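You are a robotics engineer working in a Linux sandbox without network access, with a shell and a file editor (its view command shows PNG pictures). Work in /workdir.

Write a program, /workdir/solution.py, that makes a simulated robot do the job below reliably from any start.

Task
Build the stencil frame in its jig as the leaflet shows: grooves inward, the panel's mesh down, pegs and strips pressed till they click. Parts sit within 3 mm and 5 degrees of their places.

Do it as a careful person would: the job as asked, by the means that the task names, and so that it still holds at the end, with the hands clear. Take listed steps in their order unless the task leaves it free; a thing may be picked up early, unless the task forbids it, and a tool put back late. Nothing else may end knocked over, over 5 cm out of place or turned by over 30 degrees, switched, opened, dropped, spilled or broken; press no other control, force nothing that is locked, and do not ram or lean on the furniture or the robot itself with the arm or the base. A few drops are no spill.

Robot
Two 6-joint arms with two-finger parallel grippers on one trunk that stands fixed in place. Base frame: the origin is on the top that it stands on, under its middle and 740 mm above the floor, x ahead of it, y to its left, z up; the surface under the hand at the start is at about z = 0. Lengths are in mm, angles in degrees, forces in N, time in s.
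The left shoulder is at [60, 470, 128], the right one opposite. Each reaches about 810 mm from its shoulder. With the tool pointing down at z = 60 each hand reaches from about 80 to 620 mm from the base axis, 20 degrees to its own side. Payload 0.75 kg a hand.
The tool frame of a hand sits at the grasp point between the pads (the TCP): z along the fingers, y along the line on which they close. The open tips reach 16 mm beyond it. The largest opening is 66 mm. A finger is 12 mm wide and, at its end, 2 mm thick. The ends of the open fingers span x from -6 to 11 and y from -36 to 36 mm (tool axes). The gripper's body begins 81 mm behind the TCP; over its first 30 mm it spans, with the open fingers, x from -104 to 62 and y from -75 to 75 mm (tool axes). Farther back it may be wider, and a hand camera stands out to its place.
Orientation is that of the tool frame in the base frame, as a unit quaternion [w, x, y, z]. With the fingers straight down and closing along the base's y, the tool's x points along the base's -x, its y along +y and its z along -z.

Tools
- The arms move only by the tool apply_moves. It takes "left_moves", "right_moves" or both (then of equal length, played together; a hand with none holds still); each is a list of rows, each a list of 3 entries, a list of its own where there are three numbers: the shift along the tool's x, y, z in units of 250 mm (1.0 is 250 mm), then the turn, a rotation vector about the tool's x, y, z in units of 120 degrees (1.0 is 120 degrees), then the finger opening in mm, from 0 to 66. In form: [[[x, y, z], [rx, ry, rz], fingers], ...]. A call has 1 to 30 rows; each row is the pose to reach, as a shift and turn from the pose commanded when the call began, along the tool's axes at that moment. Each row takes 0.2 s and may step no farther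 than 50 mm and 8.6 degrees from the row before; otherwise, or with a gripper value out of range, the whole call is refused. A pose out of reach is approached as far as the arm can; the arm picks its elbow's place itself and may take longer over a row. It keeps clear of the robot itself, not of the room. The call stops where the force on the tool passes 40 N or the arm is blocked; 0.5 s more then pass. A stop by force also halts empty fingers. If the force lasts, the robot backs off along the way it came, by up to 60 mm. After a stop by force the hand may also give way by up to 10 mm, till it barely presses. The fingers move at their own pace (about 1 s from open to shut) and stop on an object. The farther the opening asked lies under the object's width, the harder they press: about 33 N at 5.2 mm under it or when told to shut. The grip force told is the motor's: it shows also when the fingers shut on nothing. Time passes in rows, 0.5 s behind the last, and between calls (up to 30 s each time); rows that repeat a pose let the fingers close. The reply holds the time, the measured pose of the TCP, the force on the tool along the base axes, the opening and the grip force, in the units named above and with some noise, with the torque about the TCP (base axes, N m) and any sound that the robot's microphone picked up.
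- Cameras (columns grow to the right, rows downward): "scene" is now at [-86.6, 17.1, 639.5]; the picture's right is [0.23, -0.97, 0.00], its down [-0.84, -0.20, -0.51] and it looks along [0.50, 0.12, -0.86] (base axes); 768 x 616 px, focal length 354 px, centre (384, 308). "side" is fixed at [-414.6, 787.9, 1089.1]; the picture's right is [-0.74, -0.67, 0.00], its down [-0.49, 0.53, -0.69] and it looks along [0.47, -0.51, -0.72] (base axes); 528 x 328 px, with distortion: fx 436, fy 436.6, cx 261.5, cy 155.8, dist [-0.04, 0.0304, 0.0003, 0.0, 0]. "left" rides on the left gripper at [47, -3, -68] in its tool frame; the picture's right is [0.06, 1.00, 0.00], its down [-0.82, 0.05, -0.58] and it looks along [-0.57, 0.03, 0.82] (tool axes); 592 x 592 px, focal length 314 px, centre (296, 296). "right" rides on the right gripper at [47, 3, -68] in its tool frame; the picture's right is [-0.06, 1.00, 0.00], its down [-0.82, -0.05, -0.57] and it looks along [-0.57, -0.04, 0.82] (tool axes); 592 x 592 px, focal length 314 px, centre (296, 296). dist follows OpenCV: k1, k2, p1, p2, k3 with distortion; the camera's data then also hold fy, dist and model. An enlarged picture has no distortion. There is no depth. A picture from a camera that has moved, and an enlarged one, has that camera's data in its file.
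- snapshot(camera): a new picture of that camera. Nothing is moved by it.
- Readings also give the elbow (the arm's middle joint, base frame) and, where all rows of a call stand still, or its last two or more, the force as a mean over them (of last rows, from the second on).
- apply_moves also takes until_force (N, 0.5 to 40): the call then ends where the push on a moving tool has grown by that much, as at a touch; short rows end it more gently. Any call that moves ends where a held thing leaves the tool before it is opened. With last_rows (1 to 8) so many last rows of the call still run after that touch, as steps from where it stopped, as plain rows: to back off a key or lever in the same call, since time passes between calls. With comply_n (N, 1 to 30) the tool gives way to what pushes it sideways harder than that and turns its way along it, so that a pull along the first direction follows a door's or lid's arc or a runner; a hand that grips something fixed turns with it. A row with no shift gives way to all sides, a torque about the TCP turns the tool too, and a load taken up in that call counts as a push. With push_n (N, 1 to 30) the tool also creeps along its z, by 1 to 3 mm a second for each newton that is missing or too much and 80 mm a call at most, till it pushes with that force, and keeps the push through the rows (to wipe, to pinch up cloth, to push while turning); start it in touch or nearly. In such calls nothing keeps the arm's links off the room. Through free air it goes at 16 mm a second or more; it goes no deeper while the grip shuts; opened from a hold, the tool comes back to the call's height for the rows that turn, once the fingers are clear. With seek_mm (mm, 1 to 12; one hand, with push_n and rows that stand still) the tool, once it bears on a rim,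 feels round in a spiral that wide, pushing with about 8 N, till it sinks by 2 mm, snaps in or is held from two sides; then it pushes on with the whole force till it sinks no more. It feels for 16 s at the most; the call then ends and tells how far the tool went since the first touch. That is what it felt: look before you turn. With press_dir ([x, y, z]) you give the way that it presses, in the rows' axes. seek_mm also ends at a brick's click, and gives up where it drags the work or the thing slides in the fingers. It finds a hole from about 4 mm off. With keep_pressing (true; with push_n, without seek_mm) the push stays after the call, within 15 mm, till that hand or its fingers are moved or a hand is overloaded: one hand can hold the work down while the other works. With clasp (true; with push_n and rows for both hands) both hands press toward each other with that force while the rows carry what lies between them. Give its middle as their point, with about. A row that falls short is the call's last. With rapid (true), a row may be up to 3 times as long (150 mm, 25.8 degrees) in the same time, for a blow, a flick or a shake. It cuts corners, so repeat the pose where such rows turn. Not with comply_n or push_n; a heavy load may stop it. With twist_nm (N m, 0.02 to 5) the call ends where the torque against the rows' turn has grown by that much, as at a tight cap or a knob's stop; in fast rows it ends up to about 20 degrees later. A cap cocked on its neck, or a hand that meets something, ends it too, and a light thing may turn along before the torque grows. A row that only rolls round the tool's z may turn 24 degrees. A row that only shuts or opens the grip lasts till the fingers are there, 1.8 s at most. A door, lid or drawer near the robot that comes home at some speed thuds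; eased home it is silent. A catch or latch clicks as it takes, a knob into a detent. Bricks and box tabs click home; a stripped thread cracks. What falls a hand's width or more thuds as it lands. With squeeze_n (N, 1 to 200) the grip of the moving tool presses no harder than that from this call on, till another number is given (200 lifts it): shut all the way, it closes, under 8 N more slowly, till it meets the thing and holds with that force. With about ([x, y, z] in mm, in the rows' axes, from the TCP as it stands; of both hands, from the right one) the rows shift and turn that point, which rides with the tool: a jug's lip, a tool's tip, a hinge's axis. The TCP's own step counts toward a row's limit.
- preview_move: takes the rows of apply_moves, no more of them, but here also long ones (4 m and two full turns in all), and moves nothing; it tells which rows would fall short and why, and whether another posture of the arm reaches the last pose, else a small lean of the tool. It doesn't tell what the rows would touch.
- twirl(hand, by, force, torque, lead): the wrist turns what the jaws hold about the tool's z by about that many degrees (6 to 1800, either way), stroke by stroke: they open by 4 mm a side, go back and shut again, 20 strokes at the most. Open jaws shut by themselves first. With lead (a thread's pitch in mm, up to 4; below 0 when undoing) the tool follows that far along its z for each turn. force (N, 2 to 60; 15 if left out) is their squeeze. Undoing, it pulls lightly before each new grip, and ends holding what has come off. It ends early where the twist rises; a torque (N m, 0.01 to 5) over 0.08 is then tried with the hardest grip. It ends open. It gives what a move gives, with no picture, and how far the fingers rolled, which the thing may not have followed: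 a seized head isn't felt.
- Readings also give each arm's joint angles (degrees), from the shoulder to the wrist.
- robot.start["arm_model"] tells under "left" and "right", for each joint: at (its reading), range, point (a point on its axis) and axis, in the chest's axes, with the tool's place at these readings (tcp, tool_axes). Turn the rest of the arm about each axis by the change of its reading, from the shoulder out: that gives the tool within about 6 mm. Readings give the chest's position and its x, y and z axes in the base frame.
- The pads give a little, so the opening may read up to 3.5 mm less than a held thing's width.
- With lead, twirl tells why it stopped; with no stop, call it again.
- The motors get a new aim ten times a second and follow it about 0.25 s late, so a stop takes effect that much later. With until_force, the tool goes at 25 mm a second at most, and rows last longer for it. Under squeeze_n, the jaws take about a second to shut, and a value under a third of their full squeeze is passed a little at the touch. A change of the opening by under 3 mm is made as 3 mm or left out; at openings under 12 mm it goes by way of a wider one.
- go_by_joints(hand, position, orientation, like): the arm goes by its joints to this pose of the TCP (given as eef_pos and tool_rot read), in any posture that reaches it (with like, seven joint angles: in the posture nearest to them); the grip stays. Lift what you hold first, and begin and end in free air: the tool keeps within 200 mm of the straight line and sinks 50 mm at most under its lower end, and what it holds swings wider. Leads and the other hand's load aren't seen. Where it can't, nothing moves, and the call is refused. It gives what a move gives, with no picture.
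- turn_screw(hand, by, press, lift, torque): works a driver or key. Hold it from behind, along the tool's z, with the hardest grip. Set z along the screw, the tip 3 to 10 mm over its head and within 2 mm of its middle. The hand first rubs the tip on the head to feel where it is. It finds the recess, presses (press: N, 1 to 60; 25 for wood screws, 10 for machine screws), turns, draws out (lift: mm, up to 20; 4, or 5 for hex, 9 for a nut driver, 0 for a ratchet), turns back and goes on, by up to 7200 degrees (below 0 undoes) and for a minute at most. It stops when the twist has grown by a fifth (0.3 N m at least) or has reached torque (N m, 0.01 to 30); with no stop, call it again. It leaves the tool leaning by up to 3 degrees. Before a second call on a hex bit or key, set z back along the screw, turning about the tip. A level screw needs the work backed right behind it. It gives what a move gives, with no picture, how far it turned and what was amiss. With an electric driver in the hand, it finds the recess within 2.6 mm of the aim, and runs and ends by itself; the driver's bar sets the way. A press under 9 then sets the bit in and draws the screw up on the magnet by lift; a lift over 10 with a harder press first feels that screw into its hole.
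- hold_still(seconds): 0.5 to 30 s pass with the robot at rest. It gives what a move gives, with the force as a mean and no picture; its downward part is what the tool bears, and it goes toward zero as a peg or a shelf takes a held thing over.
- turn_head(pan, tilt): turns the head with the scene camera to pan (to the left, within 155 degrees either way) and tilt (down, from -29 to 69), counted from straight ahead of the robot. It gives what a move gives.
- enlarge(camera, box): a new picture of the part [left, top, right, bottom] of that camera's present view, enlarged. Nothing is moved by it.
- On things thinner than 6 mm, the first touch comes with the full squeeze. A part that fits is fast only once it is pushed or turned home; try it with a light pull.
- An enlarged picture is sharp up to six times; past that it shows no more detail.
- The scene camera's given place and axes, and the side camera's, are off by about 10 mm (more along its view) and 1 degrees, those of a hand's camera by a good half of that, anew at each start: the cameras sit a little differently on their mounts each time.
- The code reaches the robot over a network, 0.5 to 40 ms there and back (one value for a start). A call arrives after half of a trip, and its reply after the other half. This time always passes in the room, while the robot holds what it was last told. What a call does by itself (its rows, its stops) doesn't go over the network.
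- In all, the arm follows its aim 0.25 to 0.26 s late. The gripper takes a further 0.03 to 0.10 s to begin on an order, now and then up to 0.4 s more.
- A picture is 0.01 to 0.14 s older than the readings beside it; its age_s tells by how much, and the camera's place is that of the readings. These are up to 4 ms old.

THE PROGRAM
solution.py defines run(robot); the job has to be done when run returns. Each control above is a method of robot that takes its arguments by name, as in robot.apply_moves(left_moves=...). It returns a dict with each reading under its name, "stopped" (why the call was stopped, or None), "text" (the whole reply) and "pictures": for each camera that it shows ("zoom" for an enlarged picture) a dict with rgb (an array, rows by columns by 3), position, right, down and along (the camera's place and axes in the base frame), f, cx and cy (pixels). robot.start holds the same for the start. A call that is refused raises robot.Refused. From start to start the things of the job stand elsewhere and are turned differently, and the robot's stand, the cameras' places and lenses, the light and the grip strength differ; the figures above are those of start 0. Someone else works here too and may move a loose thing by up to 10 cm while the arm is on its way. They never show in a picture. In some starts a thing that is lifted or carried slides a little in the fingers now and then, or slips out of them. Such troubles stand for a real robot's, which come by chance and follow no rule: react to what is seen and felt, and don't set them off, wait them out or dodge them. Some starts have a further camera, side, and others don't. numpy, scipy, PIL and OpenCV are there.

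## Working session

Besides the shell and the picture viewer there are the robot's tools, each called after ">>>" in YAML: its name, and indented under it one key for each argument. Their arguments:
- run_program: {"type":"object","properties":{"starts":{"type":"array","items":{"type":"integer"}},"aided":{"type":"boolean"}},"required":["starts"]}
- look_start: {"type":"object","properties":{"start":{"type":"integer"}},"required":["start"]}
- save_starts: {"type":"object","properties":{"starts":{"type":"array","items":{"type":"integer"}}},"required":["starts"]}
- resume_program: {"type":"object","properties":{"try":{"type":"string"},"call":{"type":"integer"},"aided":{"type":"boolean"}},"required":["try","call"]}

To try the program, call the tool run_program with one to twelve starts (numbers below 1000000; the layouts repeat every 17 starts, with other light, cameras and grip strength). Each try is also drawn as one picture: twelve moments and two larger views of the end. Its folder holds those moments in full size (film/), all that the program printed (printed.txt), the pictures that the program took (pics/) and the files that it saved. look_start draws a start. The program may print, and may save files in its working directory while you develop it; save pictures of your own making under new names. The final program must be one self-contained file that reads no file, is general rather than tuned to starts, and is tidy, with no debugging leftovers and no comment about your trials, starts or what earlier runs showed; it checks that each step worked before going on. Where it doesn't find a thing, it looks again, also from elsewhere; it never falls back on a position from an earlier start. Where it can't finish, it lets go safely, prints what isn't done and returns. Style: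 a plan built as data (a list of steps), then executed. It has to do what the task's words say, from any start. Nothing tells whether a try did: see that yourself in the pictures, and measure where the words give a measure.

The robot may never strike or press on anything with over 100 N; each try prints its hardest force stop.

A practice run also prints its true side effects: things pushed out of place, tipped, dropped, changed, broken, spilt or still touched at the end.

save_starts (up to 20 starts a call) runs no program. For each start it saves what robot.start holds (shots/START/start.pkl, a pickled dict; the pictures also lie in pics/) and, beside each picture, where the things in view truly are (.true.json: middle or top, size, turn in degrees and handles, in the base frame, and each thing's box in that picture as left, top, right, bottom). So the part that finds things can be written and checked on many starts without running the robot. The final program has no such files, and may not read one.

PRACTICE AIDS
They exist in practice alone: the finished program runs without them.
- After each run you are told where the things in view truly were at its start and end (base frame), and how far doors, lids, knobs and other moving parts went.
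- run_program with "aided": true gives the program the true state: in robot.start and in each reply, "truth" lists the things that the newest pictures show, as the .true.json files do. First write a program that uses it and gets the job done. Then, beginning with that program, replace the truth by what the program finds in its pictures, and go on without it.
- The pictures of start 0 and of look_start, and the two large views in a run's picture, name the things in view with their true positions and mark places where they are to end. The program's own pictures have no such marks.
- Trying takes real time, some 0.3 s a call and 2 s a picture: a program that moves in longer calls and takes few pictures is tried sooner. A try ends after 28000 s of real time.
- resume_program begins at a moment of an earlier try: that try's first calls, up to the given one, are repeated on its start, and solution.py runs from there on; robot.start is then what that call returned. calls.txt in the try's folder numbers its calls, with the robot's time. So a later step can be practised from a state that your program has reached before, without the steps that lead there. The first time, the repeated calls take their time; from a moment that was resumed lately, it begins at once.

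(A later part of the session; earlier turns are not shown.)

```bash
cd /workdir && cat src/k_grasp.py src/l_cell.py
```

```text
# ---------------------------------------------------------------- ways of holding the parts

PINCH = np.array([3.5, 0, 11])      # the middle of the pads' ends, in the tool's axes
STAND_BACK = 55                     # a gripper comes and goes along its fingers for so many mm
X, Y, Z = np.eye(3)


def bar_pinches(reach):
    places = list(itertools.product(range(-reach, reach + 1, 25), (1, -1)))
    return ([((x, 0, -side), Y, -side * Z, 45, 34, abs(x) / 50) for x, side in places]
            + [((x, 8 * side, 0), Z, -side * Y, 45, 20, 1 + abs(x) / 50) for x, side in places])


# Where the pads meet, the axis they close along, the way they come, how far that may lean, width, cost.
PINCHES = {
    'long bar': bar_pinches(75),
    'short bar': bar_pinches(50),
    'panel': [((x, 64.25, 8), Y, -Z, 45, 10.5, abs(x) / 50) for x in (-60, -30, 0, 30, 60)]
    + [((94.25, y, 8), X, -Z, 45, 10.5, 1 + abs(y) / 50) for y in (-30, 0, 30)],
    'peg': [((0, 0, 9.5), Y, -Z, 120, 18, 0), ((0, 0, -8), Y, Z, 120, 7.8, 0.3), ((2, 0, -7), Y, -X, 30, 7.8, 1.5),
            ((10, 0, 9), Z, -X, 0, 12, 2), ((1, 0, 0), Z, -X, 0, 30, 2.5)],
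    'strip': [((x, 0, z), Y, -Z, 60, 23, abs(x) / 30 + (z - 5.5) / 2) for x in (-22, -11, 0, 11, 22) for z in (5.5, 7.5)]
    + [((x, 0, 1.5), Y, Z, 60, 23, 0.5 + abs(x) / 30) for x in (-22, 0, 22)]
    + [((x, 0, -5.5), Y, Z, 45, 5.2, 1 + abs(x) / 30) for x in (-18, 0, 18)]
    + [((x, 10, 4.5), Z, -Y, 30, 8, 1 + abs(x) / 30) for x in (-22, -11, 0, 11, 22)]}
SYMMETRY = {'long bar': 1, 'short bar': 1, 'panel': 2, 'strip': 2, 'peg': 24}       # turns about z that change nothing


def back(distance):
    """A move of the tool backward along its fingers."""
    return pose(at=(0, 0, -distance))


def alike(kind):
    return np.array([pose(rot_z(360 * i / SYMMETRY[kind])) for i in range(SYMMETRY[kind])])


def grippers_apart(tools, opening, other_opening):
    """The room between a gripper at each of some poses and another one at the origin; palms count as larger."""
    room = apart(tools, opening, [(PALM, ORIGIN)]).min(0) - 8
    fingers, palm = apart(tools, opening, [(fingers_at(round(other_opening) * 10), ORIGIN)])
    return np.min([room, fingers, palm - 8], 0)


class Grasps:
    """The tool's poses in a part's frame by which it can be held; those that its symmetry makes alike are adjacent."""

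    def __init__(self, kind):
        shape, rows = SHAPES[kind], []
        for place, axis, way, lean, width, cost in PINCHES[kind]:
            for angle, spin in itertools.product(range(-lean, lean + 1, 15), (0,) if kind == 'peg' and lean > 90 else (0, 180)):
                grip = pose(np.c_[np.cross(axis, way), axis, way] @ rot_y(angle) @ rot_z(spin), place) @ pose(at=-PINCH)
                skin = carry(inverse(grip), shape.skin(4))
                if PALM.distance(skin).min() > 8 and fingers_at(round(width) * 10 + 60).distance(skin).min() > 0.9:
                    rows += [(turned @ grip, width, cost) for turned in alike(kind)]
        self.kind = kind
        self.grips, self.widths, self.costs = (np.array(column) for column in zip(*rows))

    def hold(self, hand, index):
        return Hold(hand, self.grips[index], self.widths[index], self.widths[index] + TAKING_ROOM, None)

    def best_alike(self, costs):
        copies = SYMMETRY[self.kind]
        return np.repeat(costs.reshape(-1, copies).min(1), copies)


GRASPS = {kind: Grasps(kind) for kind in KIT}


def strain(arm, tools):
    """A cost for coming near the limits of the joints, at some poses and on the way there."""
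    spare = np.minimum(joint_room(arm.joints(tools)), joint_room(arm.joints(tools @ back(STAND_BACK))) + 3)
    return np.where(spare > 5, 10 / np.clip(spare, 5, 25), np.inf)


def standing(hand, tools, widths, room):
    """The cost of having the gripper at each of some poses near the table, and how far it may open there."""
    costs = strain(hand.arm, tools) + 5 * (1 + tools[:, 2, 2])
    costs[(tools[:, 2, 2] > -0.4) | (joint_room(hand.arm.joints(shifted(tools, 35 * UP))) < 1)] = np.inf
    openings = np.zeros(len(tools))
    for width in np.unique(widths):
        index = np.flatnonzero(np.isfinite(costs) & (widths == width))
        index = index[room.for_fingers(tools[index], width, 1) > 0.7]
        over = room.for_arm(hand.arm, hand.arm.joints(tools[index]))
        index, extra = index[over > 5], 15 / np.minimum(over[over > 5], 30)
        for side, margin, penalty in ((7, 4, 0), (5, 2, 1), (3.5, 1, 3)):
            height = room.for_fingers(tools[index], width + 2 * side, margin)
            fit = height > 0.7
            openings[index[fit]] = width + 2 * side
            costs[index[fit]] += extra[fit] + penalty + 1.5 / np.minimum(height[fit], 3)
            index, extra = index[~fit], extra[~fit]
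    return np.where(openings > 0, costs, np.inf), openings


def arms_apart(hand, postures, other, other_postures):
    """The distance between the middle lines of both forearms and wrists."""
    def line(arm, q):
        elbow, wrist, tool = arm.chain(q)
        palm = tool[..., :3, 3] - 110 * tool[..., :3, 2]
        return np.stack([elbow + (wrist - elbow) * s for s in (0, 0.25, 0.5, 0.75, 1)] + [palm], -2)
    return norm(line(hand.arm, postures)[..., None, :] - line(other.arm, other_postures)[..., None, :, :], axis=-1).min((-1, -2))


@functools.lru_cache(maxsize=None)
def meeting_poses():
    """Poses for a part between the hands, low over the mat, in the base's frame."""
    rng = np.random.default_rng(2)
    turns = np.vstack([Rotation.random(4000, rng).as_matrix(),
                       [turn(np.r_[rng.normal(0, 12, 2), 0]) @ rot_z(rng.uniform(0, 360)) for _ in range(1500)]])
    return np.array([pose(rot, rng.uniform((170, -70, 90), (330, 70, 230))) for rot in turns])


def meeting(kind, giver, grip, taker, next_grip, room):
    """The best pose at which one hand can take a part from the other, or None."""
    poses = giver.arm.base @ meeting_poses()
    costs = meeting_poses()[:, :3, 3] @ (0.008, 0, 0.015) + (1 - poses[:, 2, 2]) * {'panel': 12, 'peg': 0}.get(kind, 1)
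    for hand, at in ((giver, grip), (taker, next_grip)):
        tools = poses @ at
        costs = costs + 2 * strain(hand.arm, tools) + 2 * (1 + tools[:, 2, 2]) ** 2
    for at in poses[np.argsort(costs)[:min(np.isfinite(costs).sum(), 60)]]:
        first, second = (hand.arm.joints(at @ g @ np.array([ORIGIN, back(STAND_BACK)])) for hand, g in ((giver, grip), (taker, next_grip)))
        if (min(room.for_arm(giver.arm, first).min(), room.for_arm(taker.arm, second).min(),
                room.wider(12).clearance(carry(at, SHAPES[kind].skin(10)))) > 35
                and arms_apart(giver, first[0], taker, second[0]) > 115):
            return at
    return None


Hold = collections.namedtuple('Hold', 'hand grip width opening at')     # at: the part's pose when it is taken
HAND_OVER = 3.0     # the cost of passing a part to the other hand
TAKING_ROOM = 12    # how much wider than the part the fingers open for it


def wrists_apart(grips, next_grips):
    return norm((grips @ back(110))[..., :3, 3] - (next_grips @ back(110))[..., :3, 3], axis=-1)


def passing(grips, widths, next_grips, next_widths, least=2.5):
    """For pairs of grips, the cost of passing a part from the first to the second."""
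    seen, wrists = inverse(grips) @ next_grips, wrists_apart(grips, next_grips)
    widths, next_widths = np.broadcast_arrays(widths, next_widths)
    room = np.where(wrists > 120 + 4 * least, np.inf, 0)
    for a, b in set(zip(widths, next_widths)):
        for mine, theirs, stand in ((a, b + TAKING_ROOM, 0), (a + TAKING_ROOM, b, 0), (a, b + TAKING_ROOM, 25)):
            live = (room > least) & (widths == a) & (next_widths == b)
            tools = seen[live] @ back(stand)
            room[live] = np.min([room[live], grippers_apart(tools, theirs, mine), grippers_apart(inverse(tools), mine, theirs)], 0)
    return np.where(room > least, HAND_OVER + 6 / np.clip(room, 2, 12) + ramp(wrists, 180, 130), np.inf)


def two_holds(grasps, starts, taker, finish, limit):
    """Chains of holds in which the other hand takes the part and seats it, the cheapest first."""
    grips, widths = np.array([h.grip for _, h in starts]), np.array([h.width for _, h in starts])
    costs = np.array([c for c, _ in starts])[:, None] + finish + grasps.costs
    costs[wrists_apart(grips[:, None], grasps.grips) < 130] = np.inf
    order = np.argsort(costs, axis=None)[:min((costs < limit - HAND_OVER).sum(), 6000)]
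    for first in range(0, len(order), 400):
        a, b = np.unravel_index(order[first:first + 400], costs.shape)
        totals = costs[a, b] + passing(grips[a], widths[a], grasps.grips[b], grasps.widths[b])
        for k in np.argsort(totals)[:min((totals < limit).sum(), 25)]:
            yield totals[k], [starts[a[k]][1], grasps.hold(taker, b[k])]


def three_holds(grasps, starts, helper, finish, limit):
    """Chains of holds in which the other hand takes the part and gives it back, the cheapest first."""
    def row(grip, width):
        return passing(grip, width, grasps.grips, grasps.widths) + grasps.costs / 2

    ends = finish + grasps.costs
    if starts[0][0] + ends.min() + 2 * HAND_OVER + 1 < limit:
        lasts = np.argsort(ends[::SYMMETRY[grasps.kind]])[:5] * SYMMETRY[grasps.kind]
        firsts = starts[:2] + list({h.width: (c, h) for c, h in starts[:1:-1]}.values())
        onward = grasps.best_alike(np.min([row(grasps.grips[i], grasps.widths[i]) + ends[i] for i in lasts], 0))
        totals = np.array([c + row(h.grip, h.width) + onward for c, h in firsts])
        for k in np.argsort(totals, axis=None)[:min((totals < limit).sum(), 25)]:
            a, b = np.unravel_index(k, totals.shape)
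            yield totals[a, b], [firsts[a][1], grasps.hold(helper, b)]


def chain_of_holds(kind, starts, finish, hands, room):
    """The cost of the cheapest way to a place from one of some first holds, and its first one or two holds.

    starts lists a cost, the cost of seating from there and a hold; finish has that cost for each hand and grasp.
    """
    best = min(((cost + seating, [hold]) for cost, seating, hold in starts), key=lambda way: way[0], default=(np.inf, None))
    best = best if np.isfinite(best[0]) else (np.inf, None)
    for chains, (giver, taker) in itertools.product((two_holds, three_holds), (hands, hands[::-1])):
        own = sorted(((cost, hold) for cost, _, hold in starts if hold.hand is giver), key=lambda start: start[0])
        for total, (first, second) in chains(GRASPS[kind], own, taker, finish[taker if chains is two_holds else giver], best[0]) if own else ():
            at = meeting(kind, giver, first.grip, taker, second.grip, room)
            if at is not None:
                best = total, [first, second._replace(at=at)]
                break
    return best
# ---------------------------------------------------------------- the robot and what it knows

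class Cell:
    """Both hands, the head camera and all that is known about the table."""

    def __init__(self, robot):
        self.robot = robot
        self.hands = [Hand(robot, name) for name in ('left', 'right')]
        self.parts = []
        self.phantoms = []          # parts that were not found again from close by
        self.mishaps = []           # where things went wrong
        self.base = None            # the poses of the robot's base and of its head camera in the jig's frame
        self.head = None
        self.calibrated = []
        self.inspected = False
        self.rng = np.random.default_rng(1)

    def other(self, hand):
        return self.hands[hand is self.hands[0]]

    # -- what is where

    def lying(self, but=None):
        return [p for p in self.parts if p is not but and all(p is not h.held for h in self.hands)]

    def loose(self, kind=None):
        return [p for p in self.lying() if p.place is None and kind in (None, p.kind)]

    def seated(self, kind=None):
        return [p for p in self.parts if p.place is not None and kind in (None, p.kind)]

    def fast(self, part):
        """Whether a part has clicked, or is held by one that has."""
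        return part.place is not None and any(p.home and (p is part or part.kind not in SMALL and part.touches(p, 3)) for p in self.parts)

    def unseat(self, part):
        """Counts a part as loose again, and with it those that rest on it."""
        for above in self.seated():
            if ORDER.index(above.kind) > ORDER.index(part.kind) and above.touches(part, 3) and not self.fast(above):
                self.unseat(above)
        part.place = None

    def bodies(self, but=None):
        return self.scenery + [p.body for p in self.lying(but)]

    def room(self, but=None):
        return Room(self.fixed.plus(p.body for p in self.lying(but)))

    def ground(self):
        """What loose parts may lie on."""
        return Terrain().plus([(shape, ORIGIN) for shape in STATION] + [p.body for p in self.seated()]).grown(-3)

    def mishaps_near(self, part):
        return sum(norm(point - part.pose[:3, 3]) < 20 for point in self.mishaps)

    # -- getting about

    @staticmethod
    def parked(hand):
        return hand.nominal.joints(pose(rot_z(15 * hand.side) @ DOWN, (311, 537 * hand.side, 300)))

    def beside(self, hand):
        """The other hand's gripper and load."""
        other = self.other(hand)
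        return other.gripper() + ([(other.held.shape, other.tool @ inverse(other.grip))] if other.held else [])

    def travel(self, hand, goal, rest=0):
        """Takes a hand to a posture, clear of the table, the other hand and its load; higher if it meets something."""
        if joint_room(goal) < -3:
            raise Trouble(f'the {hand.name} arm cannot reach there')
        detours = [hand.nominal.joints(pose(rot_z(-50 * hand.side) @ DOWN, (280, 230 * hand.side, 280))), self.parked(hand)]
        for least_lift in (0, 35, 70):
            hand.make_sure()
            rows = route(hand, goal, self.room(), self.beside(hand), detours, least_lift)
            if rows is None:
                break
            if hand.follow(rows, rest) and np.abs(hand.q - goal).max() < 4:
                return
            hand.sure = False
        raise Trouble(f'the {hand.name} arm found no clear way')

    def park(self, hand):
        if np.abs(hand.q - self.parked(hand)).max() > 4:
            self.travel(hand, self.parked(hand))

    def outlooks(self, hand, marks, nearest, farthest, upward=0.0):
        """Postures, well over the table, whose camera has one of some marks in the middle of its view or so far up in it."""
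        room, reach = self.room(), self.rng.uniform(nearest, farthest, 1500)
        tools = np.array([pose(turn(np.r_[self.rng.normal(0, 24, 2), 0]) @ rot_z(self.rng.uniform(0, 360)) @ DOWN) for _ in reach])
        cameras = tools @ hand.arm.mount
        sight = cameras[:, :3, :3] @ unit((0, -upward, 1))
        tools = shifted(tools, self.rng.choice(marks, len(reach)) - cameras[:, :3, 3] - sight * reach[:, None])
        postures = hand.arm.joints(tools)
        good = np.flatnonzero((joint_room(postures) > 8) & (sight[:, 2] < -0.6))
        good = good[(room.for_fingers(tools[good], WIDE, 45) > 55) & (room.for_arm(hand.arm, postures[good]) > 70)
                    & (room.wider(45).clearance(carry(tools[good], PALM_SKIN)) > 40)]
        return postures[good], reach[good], -sight[good, 2]

    # -- looking over the table

    def head_picture(self):
        """An enlarged picture of the part of the head camera's view that shows the table."""
        low, high = np.clip([self.table_pixels.min(0), self.table_pixels.max(0)], 0, self.head_size)
        counts = np.ceil((high - low) / self.head_size * 3.6).astype(int)
        tile = np.ceil(self.head_size * ((high - low + 4 * counts) / counts / self.head_size).max())
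        xs, ys = (np.linspace(a, b - side, n).clip(0, size - side) for a, b, side, n, size in zip(low, high, tile, counts, self.head_size))
        boxes = [np.r_[x, y, (x, y) + tile].astype(int).tolist() for y in ys for x in xs]
        return stitched([self.robot.enlarge(camera='scene', box=box)['pictures']['zoom'] for box in boxes])

    def head_view(self):
        for hand in self.hands:
            self.park(hand)
        return View(self.head_picture(), self.head, tint=self.head_tint)

    def find_jig(self):
        """Takes the arms out of the view, and finds the jig and the parts."""
        for hand in self.hands:
            hand.anchor(self.parked(hand))
        for pan, tilt in ((0, 52), (0, 44), (20, 52), (-20, 52)):
            self.robot.turn_head(pan=pan, tilt=tilt)
            whole = View(self.robot.snapshot(camera='scene')['pictures']['scene'])
            self.head_size = whole.size
            self.table_pixels = whole.pixels([(x, y, 20) for x, y in ((40, 430), (200, 660), (750, 660)) for y in (y, -y)])
            picture = self.head_picture()
            station = find_station(picture)
            if station:
                break
        else:
            raise Trouble('the jig is not to be seen')
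        base, camera = station
        self.head_tint = colour_cast([View(picture, camera)])
        self.head = fit_camera(View(picture, camera, tint=self.head_tint), [], 1.5)[0]
        self.scenery = [(shape, ORIGIN) for shape in (CORNERS, RACKS, JIG, BACKDROP)] + [(PEDESTALS, base)]
        self.fixed = Terrain().plus([(BOARD, ORIGIN), (POLE, base)] + self.scenery)
        self.base = base
        for hand in self.hands:
            hand.arm = Arm(hand.side, base)
        self.survey(View(picture, self.head, tint=self.head_tint))

    def still_there(self, part, view, ground):
        """Whether a view shows a part where it is thought to be."""
        if part.place is None:
            again, leeway = rated(part.kind, part.pose, [view], self.bodies(part), 2, ground), 6
        else:
            again, leeway = rated(part.kind, part.pose, [view], self.bodies(part), 2, sigma=(3, 3, 0.2, 0.2, 0.2, 2)), 3
        say('    there', part.kind, part.place, again.score, gap(part.pose, again.pose))
        return again.score > 0.8 * SURE[part.kind] and norm(gap(again.pose, part.pose)[:3]) < leeway

    def survey(self, view):
        """Keeps the parts that a view of the whole table still shows, and seeks the others in it."""
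        ground = self.ground()
        for part in [p for p in self.parts if not self.fast(p) and not self.still_there(p, view, ground)]:
            self.unseat(part)
            self.parts.remove(part)
        for kinds in (('long bar', 'short bar', 'panel'), ('strip',), ('peg',)):
            self.parts += search(view, kinds, self.parts, self.ground(), self.scenery, self.phantoms)
        say('  survey', [(p.kind, p.pose[:3, 3].round().astype(int).tolist(), round(p.score, 2)) for p in self.loose()])

    def look_around(self, kind):
        """Seeks a part with the hands' cameras, from over every stretch of the table; first where something last went wrong."""
        spots = carry(self.base, [(x, y, 10) for x in (110, 270, 430, 590) for y in np.linspace(-550, 550, 7)])
        last = self.mishaps[-1] if self.mishaps else np.zeros(3)
        for spot in spots[np.argsort(norm(spots - last, axis=1))]:
            hand = min(self.hands, key=lambda h: norm(h.arm.foot[:3, 3] - spot))
            postures, _, steepness = self.outlooks(hand, [spot], 230, 290, 0.4)
            if len(postures):
                self.park(self.other(hand))
                hand.asked = WIDE
                self.travel(hand, postures[np.argmin(np.abs(postures - hand.q).max(1) / 400 - steepness)], 3)
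                view = hand.picture()
                self.sight(hand, view, 3)
                self.parts += search(view, [kind], self.parts, self.ground(), self.scenery)
                say('  around', spot, len(self.loose(kind)))
                if self.loose(kind):
                    return
        raise Trouble(f'a {kind} is nowhere to be seen')

    # -- calibration

    def calibration_postures(self, hand, count):
        """Postures, as unlike each other as can be, from which the camera sees the jig; the first from afar."""
        marks = np.array([(0, 0, 30), (-hand.side * 110, 70, 30), (-hand.side * 110, -70, 30), (hand.side * 90, 0, 30)])
        postures, reach, steepness = self.outlooks(hand, marks, 190, 340)
        chosen, spread = [postures[np.argmax(reach + 400 * steepness)]], np.array([20, 20, 30, 35, 25, 70])
        while len(chosen) < count:
            chosen.append(postures[norm((postures[:, None] - chosen) / spread, axis=2).min(1).argmax()])
        ordered = [chosen.pop(0)]
        while chosen:
            ordered.append(chosen.pop(np.abs(chosen - ordered[-1]).max(1).argmin()))
        return ordered

    def sight(self, hand, view, reach):
        """Adds what a view shows of the station to the hand's calibration, and corrects the view by it."""
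        camera, covariance, traces = fit_camera(view, [p.body for p in self.lying()], reach)
        good = support(traces) > 0.4 and sum(t.count for t in traces) > 40
        if good:
            hand.sightings.append((hand.q, camera, covariance))
            hand.arm = calibrated(hand.arm, hand.sightings)[0]
        view.camera = hand.tool @ hand.arm.mount
        return good

    def calibrate(self, hand):
        """Measures how an arm and its camera are really built."""
        views = []
        for q in self.calibration_postures(hand, 9):
            self.travel(hand, q)
            view = hand.picture()
            view.camera = aimed(view) if len(views) < 4 else view.camera
            if self.sight(hand, view, 8 if len(views) < 5 else 4):
                views.append(view)
        say('  calibrated', hand.name, len(views))
        if len(views) < 5:
            hand.arm, hand.sightings = Arm(hand.side, self.base), []
            raise Trouble(f'the {hand.name} camera cannot make out the jig')
        hand.tint = colour_cast(views)
        self.calibrated.append(hand)
        self.park(hand)
```

```bash
cd /workdir && cat src/m_plan.py src/n_watch.py src/p_job.py
```

```text
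# ---------------------------------------------------------------- where the parts go, and by which hands

PLACES = {'long bar': [pose(rot_z(180), (0, 83.3, 33)), pose(at=(0, -83.3, 33))],
          'short bar': [pose(rot_z(90), (113, 0, 33)), pose(rot_z(-90), (-113, 0, 33))],
          'peg': [pose(at=(x, y, 40)) for x in (113, -113) for y in (83, -83)],
          'panel': [pose(at=(0, 0, 33))],
          'strip': [pose(at=(x, y, 42.5)) for x in (45, -45) for y in (83.3 - SLOT_Y, SLOT_Y - 83.3)]
          + [pose(rot_z(90), (x, 0, 42.5)) for x in (113 - SLOT_Y, SLOT_Y - 113)]}
LET_GO = {'long bar': 1.3, 'short bar': 1.3, 'peg': 5, 'panel': 9, 'strip': 3}     # height over its place at which a part is left


def free_places(cell, kind):
    taken = [p.place for p in cell.seated(kind)]
    return [i for i, at in enumerate(PLACES[kind]) if i not in taken and not any(Part(kind, at).overlaps(p) for p in cell.loose())]


def seating(cell, kind, hand, grips, widths, room):
    """For each free place and each grip, the cost of setting the part down there and the opening to let it go."""
    return {i: standing(hand, shifted(PLACES[kind][i], LET_GO[kind] * UP) @ grips, widths, room) for i in free_places(cell, kind)}


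def finishing(cell, kind, room):
    """For each hand and grasp, the least cost of seating a part."""
    grasps, out = GRASPS[kind], {}
    for hand in cell.hands:
        costs = [costs for costs, _ in seating(cell, kind, hand, grasps.grips, grasps.widths, room).values()]
        out[hand] = grasps.best_alike(np.min(costs + [np.inf + grasps.costs], 0))
    return out


def racked(at):
    return at[2, 2] > 0.9 and norm(at[:2, 3] - RACK_SLOTS, axis=1).min() < 6


def attitudes(part):
    """The poses by which a part may be taken, with their costs: a tilted strip rights itself between the pads."""
    at = part.pose
    if part.kind == 'peg':
        axis = at[:3, 2]
        level = unit(np.cross(UP if abs(axis[2]) < 0.9 else X, axis))
        return [(pose(np.c_[np.cross(level, axis), level, axis], at[:3, 3]), 0)]
    rolls = (0, 10, -10, 20, -20) if part.kind == 'strip' and not racked(at) else (0,)
    return [(at @ pose(at=4.5 * Z) @ pose(rot_x(roll)) @ pose(at=-4.5 * Z), abs(roll) / 5) for roll in rolls]


def first_holds(cell, part):
    """The cost, the number of the grasp and the hold for each way of picking a part up; shuffled where that has failed."""
    grasps, room, out = GRASPS[part.kind], cell.room(part), []
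    poses, extras = zip(*attitudes(part))
    for hand in cell.hands:
        costs, openings = np.moveaxis([standing(hand, at @ grasps.grips, grasps.widths, room) for at in poses], 1, 0)
        costs = costs + np.array(extras)[:, None] + grasps.costs
        costs += cell.mishaps_near(part) * (cell.rng.uniform(0, 2) + cell.rng.uniform(0, 2, len(grasps.costs)))
        out += [(costs[k, i], i, Hold(hand, grasps.grips[i], grasps.widths[i], openings[k, i], poses[k]))
                for i, k in enumerate(costs.argmin(0)) if np.isfinite(costs[k, i])]
    return out


def plan_pick(cell, part, onward):
    """The first hold on a lying part: one from which it can go on to a place, if that is wanted and possible."""
    room, firsts = cell.room(part), first_holds(cell, part)
    if not firsts:
        raise Trouble(f'there is no way to take a {part.kind}')
    if onward:
        finish = finishing(cell, part.kind, room)
        cost, holds = chain_of_holds(part.kind, [(c, finish[hold.hand][i], hold) for c, i, hold in firsts], finish, cell.hands, room)
        say('  pick', part.kind, part.pose[:3, 3], 'tilt', angle_between(part.pose[:3, 2], UP), 'cost', cost, [(h.hand.name, float(h.width), float(h.opening), round(angle_between((h.at @ h.grip)[:3, 2], -UP))) for h in holds or ()])
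        if holds:
            return holds[0]
    return min(firsts, key=lambda first: first[0])[2]


def covered(cell, part):
    """Whether another part lies on this one."""
    return cell.room(part).terrain.clearance(carry(part.pose, part.shape.skin(5))) < -4 and any(
        other.pose[2, 3] > part.pose[2, 3] + 2 and other.touches(part, 2) for other in cell.loose())


def next_part(cell, kind):
    """The part to take next: any that strays in the jig, else the easiest of a kind, else one that is in its way."""
    def effort(part):
        return min((cost for cost, _, _ in first_holds(cell, part)), default=np.inf) + 6 * covered(cell, part) + 3 * cell.mishaps_near(part)

    strays = [p for p in cell.loose() if (np.abs(carry(p.pose, p.shape.skin(10))[:, :2]) < (131, 101)).all(1).any()]
    for parts in (strays, cell.loose(kind)):
        efforts = [effort(p) for p in parts]
        if np.isfinite(efforts).any():
            return parts[np.argmin(efforts)]
    nearest = [p for p in cell.loose() if any(p is not w and p.touches(w, 25) for w in cell.loose(kind)) and np.isfinite(effort(p))]
    if not nearest:
        raise Trouble(f'there is no way to take a {kind}')
    return min(nearest, key=effort)


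def resting_place(cell, hand):
    """A pose of the tool, and an opening, at which the part in a hand can be let go just over a bare spot of the table."""
    part, room, rng, count = hand.held, cell.room(), cell.rng, 6000
    turns = np.array([rot_z(yaw) @ RESTING[part.kind][i] @ rot_z(roll * (part.kind == 'peg')) @ hand.grip[:3, :3] for yaw, roll, i
                      in zip(*rng.uniform(0, 360, (2, count)), rng.integers(len(RESTING[part.kind]), size=count))])
    turns[::2] = Rotation.from_rotvec(rng.normal(0, 0.3, (count // 2, 3))).as_matrix() @ turns[::2]
    tools = np.tile(ORIGIN, (count, 1, 1))
    tools[:, :3, :3], tools[:, :3, 3] = turns, carry(cell.base, rng.uniform((130, -400, 0), (560, 400, 0), (count, 3)))
    tools = tools[tools[:, 2, 2] < -0.4]
    skins = carry(tools @ inverse(hand.grip), part.shape.skin(8))
    under = room.terrain.clearance(skins)
    lift = np.maximum(1.5 - under, 1 - room.for_fingers(tools, hand.width + 14, 4))
    bare = (room.wider(35).clearance(skins) > under - 1) & (skins[..., 2].min(1) - under < BOARD_TOP + 1)
    tools, fall = shifted(tools, lift[:, None] * UP)[bare], (under + lift)[bare]
    costs, openings = standing(hand, tools, np.full(len(tools), hand.width), room)
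    poses = tools @ inverse(hand.grip)
    costs += fall / 2 + np.array([oddness(part.kind, at) for at in poses]) / 3 + 3 * (poses[:, 2, 2] < 0.9) * (part.kind != 'peg')
    costs += norm(carry(inverse(cell.base), poses[:, :3, 3])[:, :2] - (300, 0), axis=1) / 150
    if not np.isfinite(costs).any():
        raise Trouble(f'there is no room to put a {part.kind} down')
    return tools[costs.argmin()], openings[costs.argmin()]
# ---------------------------------------------------------------- close looks with the hands' cameras

CAMERA_DOUBT = (0.6, 0.6, 0.6, 0.15, 0.15, 0.15)
IN_FINGERS = np.array([3, 0.5, 3, 3, 8, 1.5])       # how far a part may be from where it is thought to be held
ON_ITS_OWN = np.array([2, 2, 3, 4, 4, 3])           # the same for one that has been let go
BARS = ('long bar', 'short bar')
MADE_BY = {'long bar': (), 'short bar': ('long bar',), 'peg': ('short bar',), 'panel': BARS, 'strip': BARS}
CLEARLY_SEEN = {'long bar': 0.65, 'short bar': 0.65, 'panel': 0.65, 'strip': 0.65, 'peg': 0.6}


def bars_in_jig(cell, but=None):
    return [p for p in cell.seated() if p is not but and p.kind in BARS]


def place_of(cell, kind, index, makers=None):
    """A place, moved along with the bars that make it."""
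    at = PLACES[kind][index]
    bars = [p for p in bars_in_jig(cell) if p.kind in (makers or MADE_BY[kind])]
    if kind in SMALL:
        bars = [min(bars, key=lambda p: p.shape.distance(carry(inverse(p.pose), at[None, :3, 3]))[0])]
    steps = np.array([gap(at, bar.pose @ inverse(PLACES[bar.kind][bar.place]) @ at) for bar in bars] or [np.zeros(6)])
    step = steps.mean(0) * (1, 1, 0, 0, 0, 1)
    if kind == 'short bar':
        step[5] = -math.degrees((steps[0, 0] - steps[1, 0]) / (bars[0].pose[1, 3] - bars[1].pose[1, 3]))
    return nudged(at, step)


class Look:
    """Pictures of one part by one or both hands, fitted together with the jig and the bars in it."""

    def __init__(self, cell, part, hands, zoom=1):
        self.part, self.hands = part, hands
        self.views = [hand.picture(zoom if i else 1) for i, hand in enumerate(hands)]
        for hand, view in zip(hands, self.views):
            view.hiding += [(shape, inverse(view.camera) @ at, 2.0) for shape, at in cell.other(hand).gripper()]
        by_jig = np.abs(hands[0].tool[:2, 3]).max() < 170 and hands[0].tool[2, 3] < 125
        self.marks = [CORNERS, JIG] if by_jig else []
        self.bars = bars_in_jig(cell, part) if by_jig else []
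        self.others = [p.body for p in cell.lying(part) if p not in self.bars and norm(p.pose[:2, 3]) < 300]

    def arrange(self, x, guess, pivot, held):
        """The poses of the part, the cameras and the bars for some parameters."""
        count = 6 + 6 * len(self.views)
        cameras = [nudged(view.camera, step) for view, step in zip(self.views, x[6:count].reshape(-1, 6))]
        at = pivot @ nudged(ORIGIN, x[:6]) @ inverse(pivot) @ guess
        bars = [nudged(bar.pose, np.array([a, b, 0, 0, 0, c])) for bar, (a, b, c) in zip(self.bars, x[count:].reshape(-1, 3))]
        return cameras[0] @ inverse(self.views[0].camera) @ at if held else at, cameras, bars

    def fit(self, guess, pivot, doubt, reach, held):
        """The share of the part's edges that are found near a guess, and the poses that go with it."""
        def layout(x):
            at, cameras, bars = self.arrange(x, guess, pivot, held)
            things = [(self.part.shape, at)] + [(b.shape, p) for b, p in zip(self.bars, bars)] + [(s, ORIGIN) for s in self.marks]
            entries = []
            for view, eye in zip(self.views, inverse(np.array(cameras))):
                seen = [(shape, eye @ p, 0.5) for shape, p in things + self.others]
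                entries += [(view, *seen[i][:2], seen[:i] + seen[i + 1:] + view.hiding) for i in range(len(things))]
            return entries

        x, _, traces = solve(layout, np.r_[doubt, CAMERA_DOUBT * len(self.views), (0.7, 0.7, 0.4) * len(self.bars)], reach)
        own = traces[::len(traces) // len(self.views)]
        say('    fit', x[:6], [(t.count, round(support([t]), 2)) for t in own], 'cam', np.abs(x[6:9]).max(), show(traces))
        return (support(own) * min(1, sum(t.count for t in own) / 30), *self.arrange(x, guess, pivot, held))

    def best(self, guesses, pivot, doubt, held):
        """Tries guesses till one fits well, and keeps what the best of them tells. Gives its score."""
        fits = []
        for guess, reach in guesses:
            fits.append(self.fit(guess, pivot, doubt, reach, held))
            if fits[-1][0] > CLEARLY_SEEN[self.part.kind]:
                break
        score, at, cameras, bars = max(fits, key=lambda fit: fit[0])
        self.frames = {hand: view.camera @ inverse(camera) for hand, view, camera in zip(self.hands, self.views, cameras)}
        if score > SURE[self.part.kind] * 0.8:
            self.part.pose = at
            for bar, moved in zip(self.bars, bars):
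                bar.pose = moved
        return score


def watch_held(cell, hand, helper=None, grips=(), zoom=1):
    """Measures how a part lies in the fingers. Gives, for each hand, the move from true poses to those to send it to."""
    part = hand.held
    look = Look(cell, part, [hand] + [helper] * bool(helper), zoom)
    pivot = hand.tool @ pose(at=PINCH)
    guesses = [(hand.tool @ inverse(grip), 2.5) for grip in (hand.grip, *grips)]
    guesses += [(pivot @ pose(rot_y(angle)) @ inverse(pivot) @ guesses[0][0], 6) for angle in (0, 14, -14, 30, -30)]
    if look.best(guesses, pivot, IN_FINGERS, True) <= SURE[part.kind] * 0.8:
        raise Trouble(f'the {part.kind} is not in the fingers as it should be')
    hand.grip = inverse(look.frames[hand] @ part.pose) @ hand.tool
    return look.frames


def watch_seated(cell, part, hands):
    """Measures where a part has come to lie in the frame."""
    guesses = [(part.pose, 2.5), (part.pose, 6), (shifted(part.pose, 6 * UP), 8)]
    if Look(cell, part, hands).best(guesses, part.pose, ON_ITS_OWN, False) <= SURE[part.kind] * 0.8:
        raise Trouble(f'the {part.kind} is not to be seen in its place')


def watch_lying(cell, hand, part):
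    """Measures from close by where a loose part lies."""
    view, bodies, ground = hand.picture(), cell.bodies(part), cell.ground()
    cell.sight(hand, view, 2.5)
    seen = rated(part.kind, part.pose, [view], bodies, 4, ground)
    if part.kind in SMALL and seen.score < 0.75:
        others = outline_guesses(view, part.kind, part.pose[:3, 3], bodies)
        seen = best_of(part.kind, [seen.pose] + others, [view], bodies, ground)
    say('    lying', part.kind, gap(part.pose, seen.pose), seen.score, show(fit_pose(part.shape, seen.pose, [view], bodies, .3, [.01] * 6)[1]))
    if seen.score < SURE[part.kind] or any(seen.overlaps(p) for p in cell.lying(part)):
        cell.parts.remove(part)
        cell.phantoms.append(part)
        raise Trouble(f'a {part.kind} is no longer where it was')
    part.pose = min(seen.pose @ alike(part.kind), key=lambda at: norm(gap(at, part.pose)[3:]))


def viewpoint(cell, helper, hand, posture, point):
    """A posture from which one hand's camera sees, from the side, a point under the other hand; or None."""
    rng, count = np.random.default_rng(3), 3000
    cameras = np.tile(ORIGIN, (count, 1, 1))
    cameras[:, :3, :3] = (rotations(2, rng.uniform(0, 360, count)) @ rotations(1, rng.uniform(115, 150, count))
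                          @ rotations(2, rng.uniform(0, 360, count)))
    sight, reach, tool = cameras[:, :3, 2], rng.uniform(150, 330, count), hand.arm.tool(posture)
    cameras[:, :3, 3] = point - sight * reach[:, None]
    postures = helper.arm.joints(cameras @ inverse(helper.arm.mount))
    own = unit(point - (tool @ hand.arm.mount)[:3, 3])
    costs = reach / 90 + 4 * (sight @ own) ** 2 - 1.5 * sight[:, 2] + np.where(joint_room(postures) > 8, 0, np.inf)
    order = np.argsort(costs + np.abs(postures - helper.q).max(1) / 150)[:min(np.isfinite(costs).sum(), 300)]
    shapes = [shape for shape, _ in hand.gripper()]
    bodies = [(shape, tool @ back(way)) for shape in shapes for way in (-10, STAND_BACK)] + [(hand.held.shape, tool @ inverse(hand.grip))]
    order = order[(cell.room().for_travel(helper, postures[order], bodies) > 28) & (arms_apart(helper, postures[order], hand, posture) > 140)]
    marks = carry(inverse(tool), point + np.array([(x, y, z) for x in (-4, 4) for y in (-4, 4) for z in (-5, 6)]))
    for i in order:
        if hand.held.kind not in SMALL or not any(shape.hides(marks, carry(inverse(tool), cameras[i, :3, 3]), 1).any() for shape in shapes):
            return postures[i]
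    return None
# ---------------------------------------------------------------- the job

Step = collections.namedtuple('Step', 'name action done')
PATIENCE = 9        # how often a step is begun before the job is given up


def free_hands(cell):
    """After a trouble: empties both hands and takes them out of the way."""
    for hand in cell.hands:
        part, hand.held = hand.held, None
        if part:
            hand.set_fingers(0, 4)
            if hand.opening > 2:
                hand.held, hand.width = part, hand.opening
            else:
                cell.parts.remove(part)
                cell.mishaps.append(hand.tool[:3, 3] * (1, 1, 0))
    for hand in sorted(cell.hands, key=lambda h: h.held is not None):
        if hand.held:
            set_down(cell, hand)
        elif cell.room().for_travel(hand, hand.q[None], cell.beside(hand))[0] < 15:
            path = hand.line(hand.tool @ back(STAND_BACK), 12)
            hand.follow([hand.q] + list(itertools.takewhile(lambda q: joint_room(q) > -3, path)))
        cell.park(hand)


def inspect(cell):
    """With both hands clear, looks whether everything is still in its place."""
    view = cell.head_view()
    for part in cell.parts:
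        if not cell.still_there(part, view, None):
            print(f'A {part.kind} cannot be made out in its place.')
    cell.inspected = True


def build_plan(cell):
    """The steps in the leaflet's order, each with the test of whether it is done."""
    plan = [Step('find the jig and the parts', cell.find_jig, lambda: cell.base is not None)]
    plan += [Step(f'calibrate the {hand.name} arm', functools.partial(cell.calibrate, hand), lambda h=hand: h in cell.calibrated)
             for hand in cell.hands]
    for kind, count in KIT.items():
        for number in range(1, count + 1):
            plan.append(Step(f'seat {kind} {number}', functools.partial(fit_part, cell, kind),
                             lambda k=kind, n=number: len(cell.seated(k)) >= n))
            if kind in SMALL:
                plan.append(Step(f'press {kind} {number} till it clicks', functools.partial(press_part, cell, kind),
                                 lambda k=kind, n=number: sum(p.home for p in cell.seated(k)) >= n))
    return plan + [Step('clear the hands and look the frame over', functools.partial(inspect, cell), lambda: cell.inspected)]


def execute(cell, plan):
    """Always does the first step that isn't done; after a trouble it first frees the hands and looks again."""
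    begun, troubled = collections.Counter(), False
    while (step := next((s for s in plan if not s.done()), None)) and begun[step] < PATIENCE:
        try:
            if troubled:
                free_hands(cell)
                cell.survey(cell.head_view())
                troubled = False
            else:
                say('STEP', step.name, cell.robot.n, cell.robot.clock)
                begun[step] += 1
                step.action()
        except Exception as trouble:
            print(f'{step.name}: {trouble}')
            say('TROUBLE', step.name, trouble, cell.robot.n, blame(trouble))
            begun[step] += troubled
            troubled = cell.base is not None


def run(robot):
    cell = Cell(robot)
    plan = build_plan(cell)
    execute(cell, plan)
    undone = [step.name for step in plan if not step.done()]
    for _ in range(3 if undone and cell.base is not None else 0):
        with contextlib.suppress(Trouble, robot.Refused):
            free_hands(cell)
            break
    print('Not done: ' + '; '.join(undone) if undone else 'The frame is built.')
```

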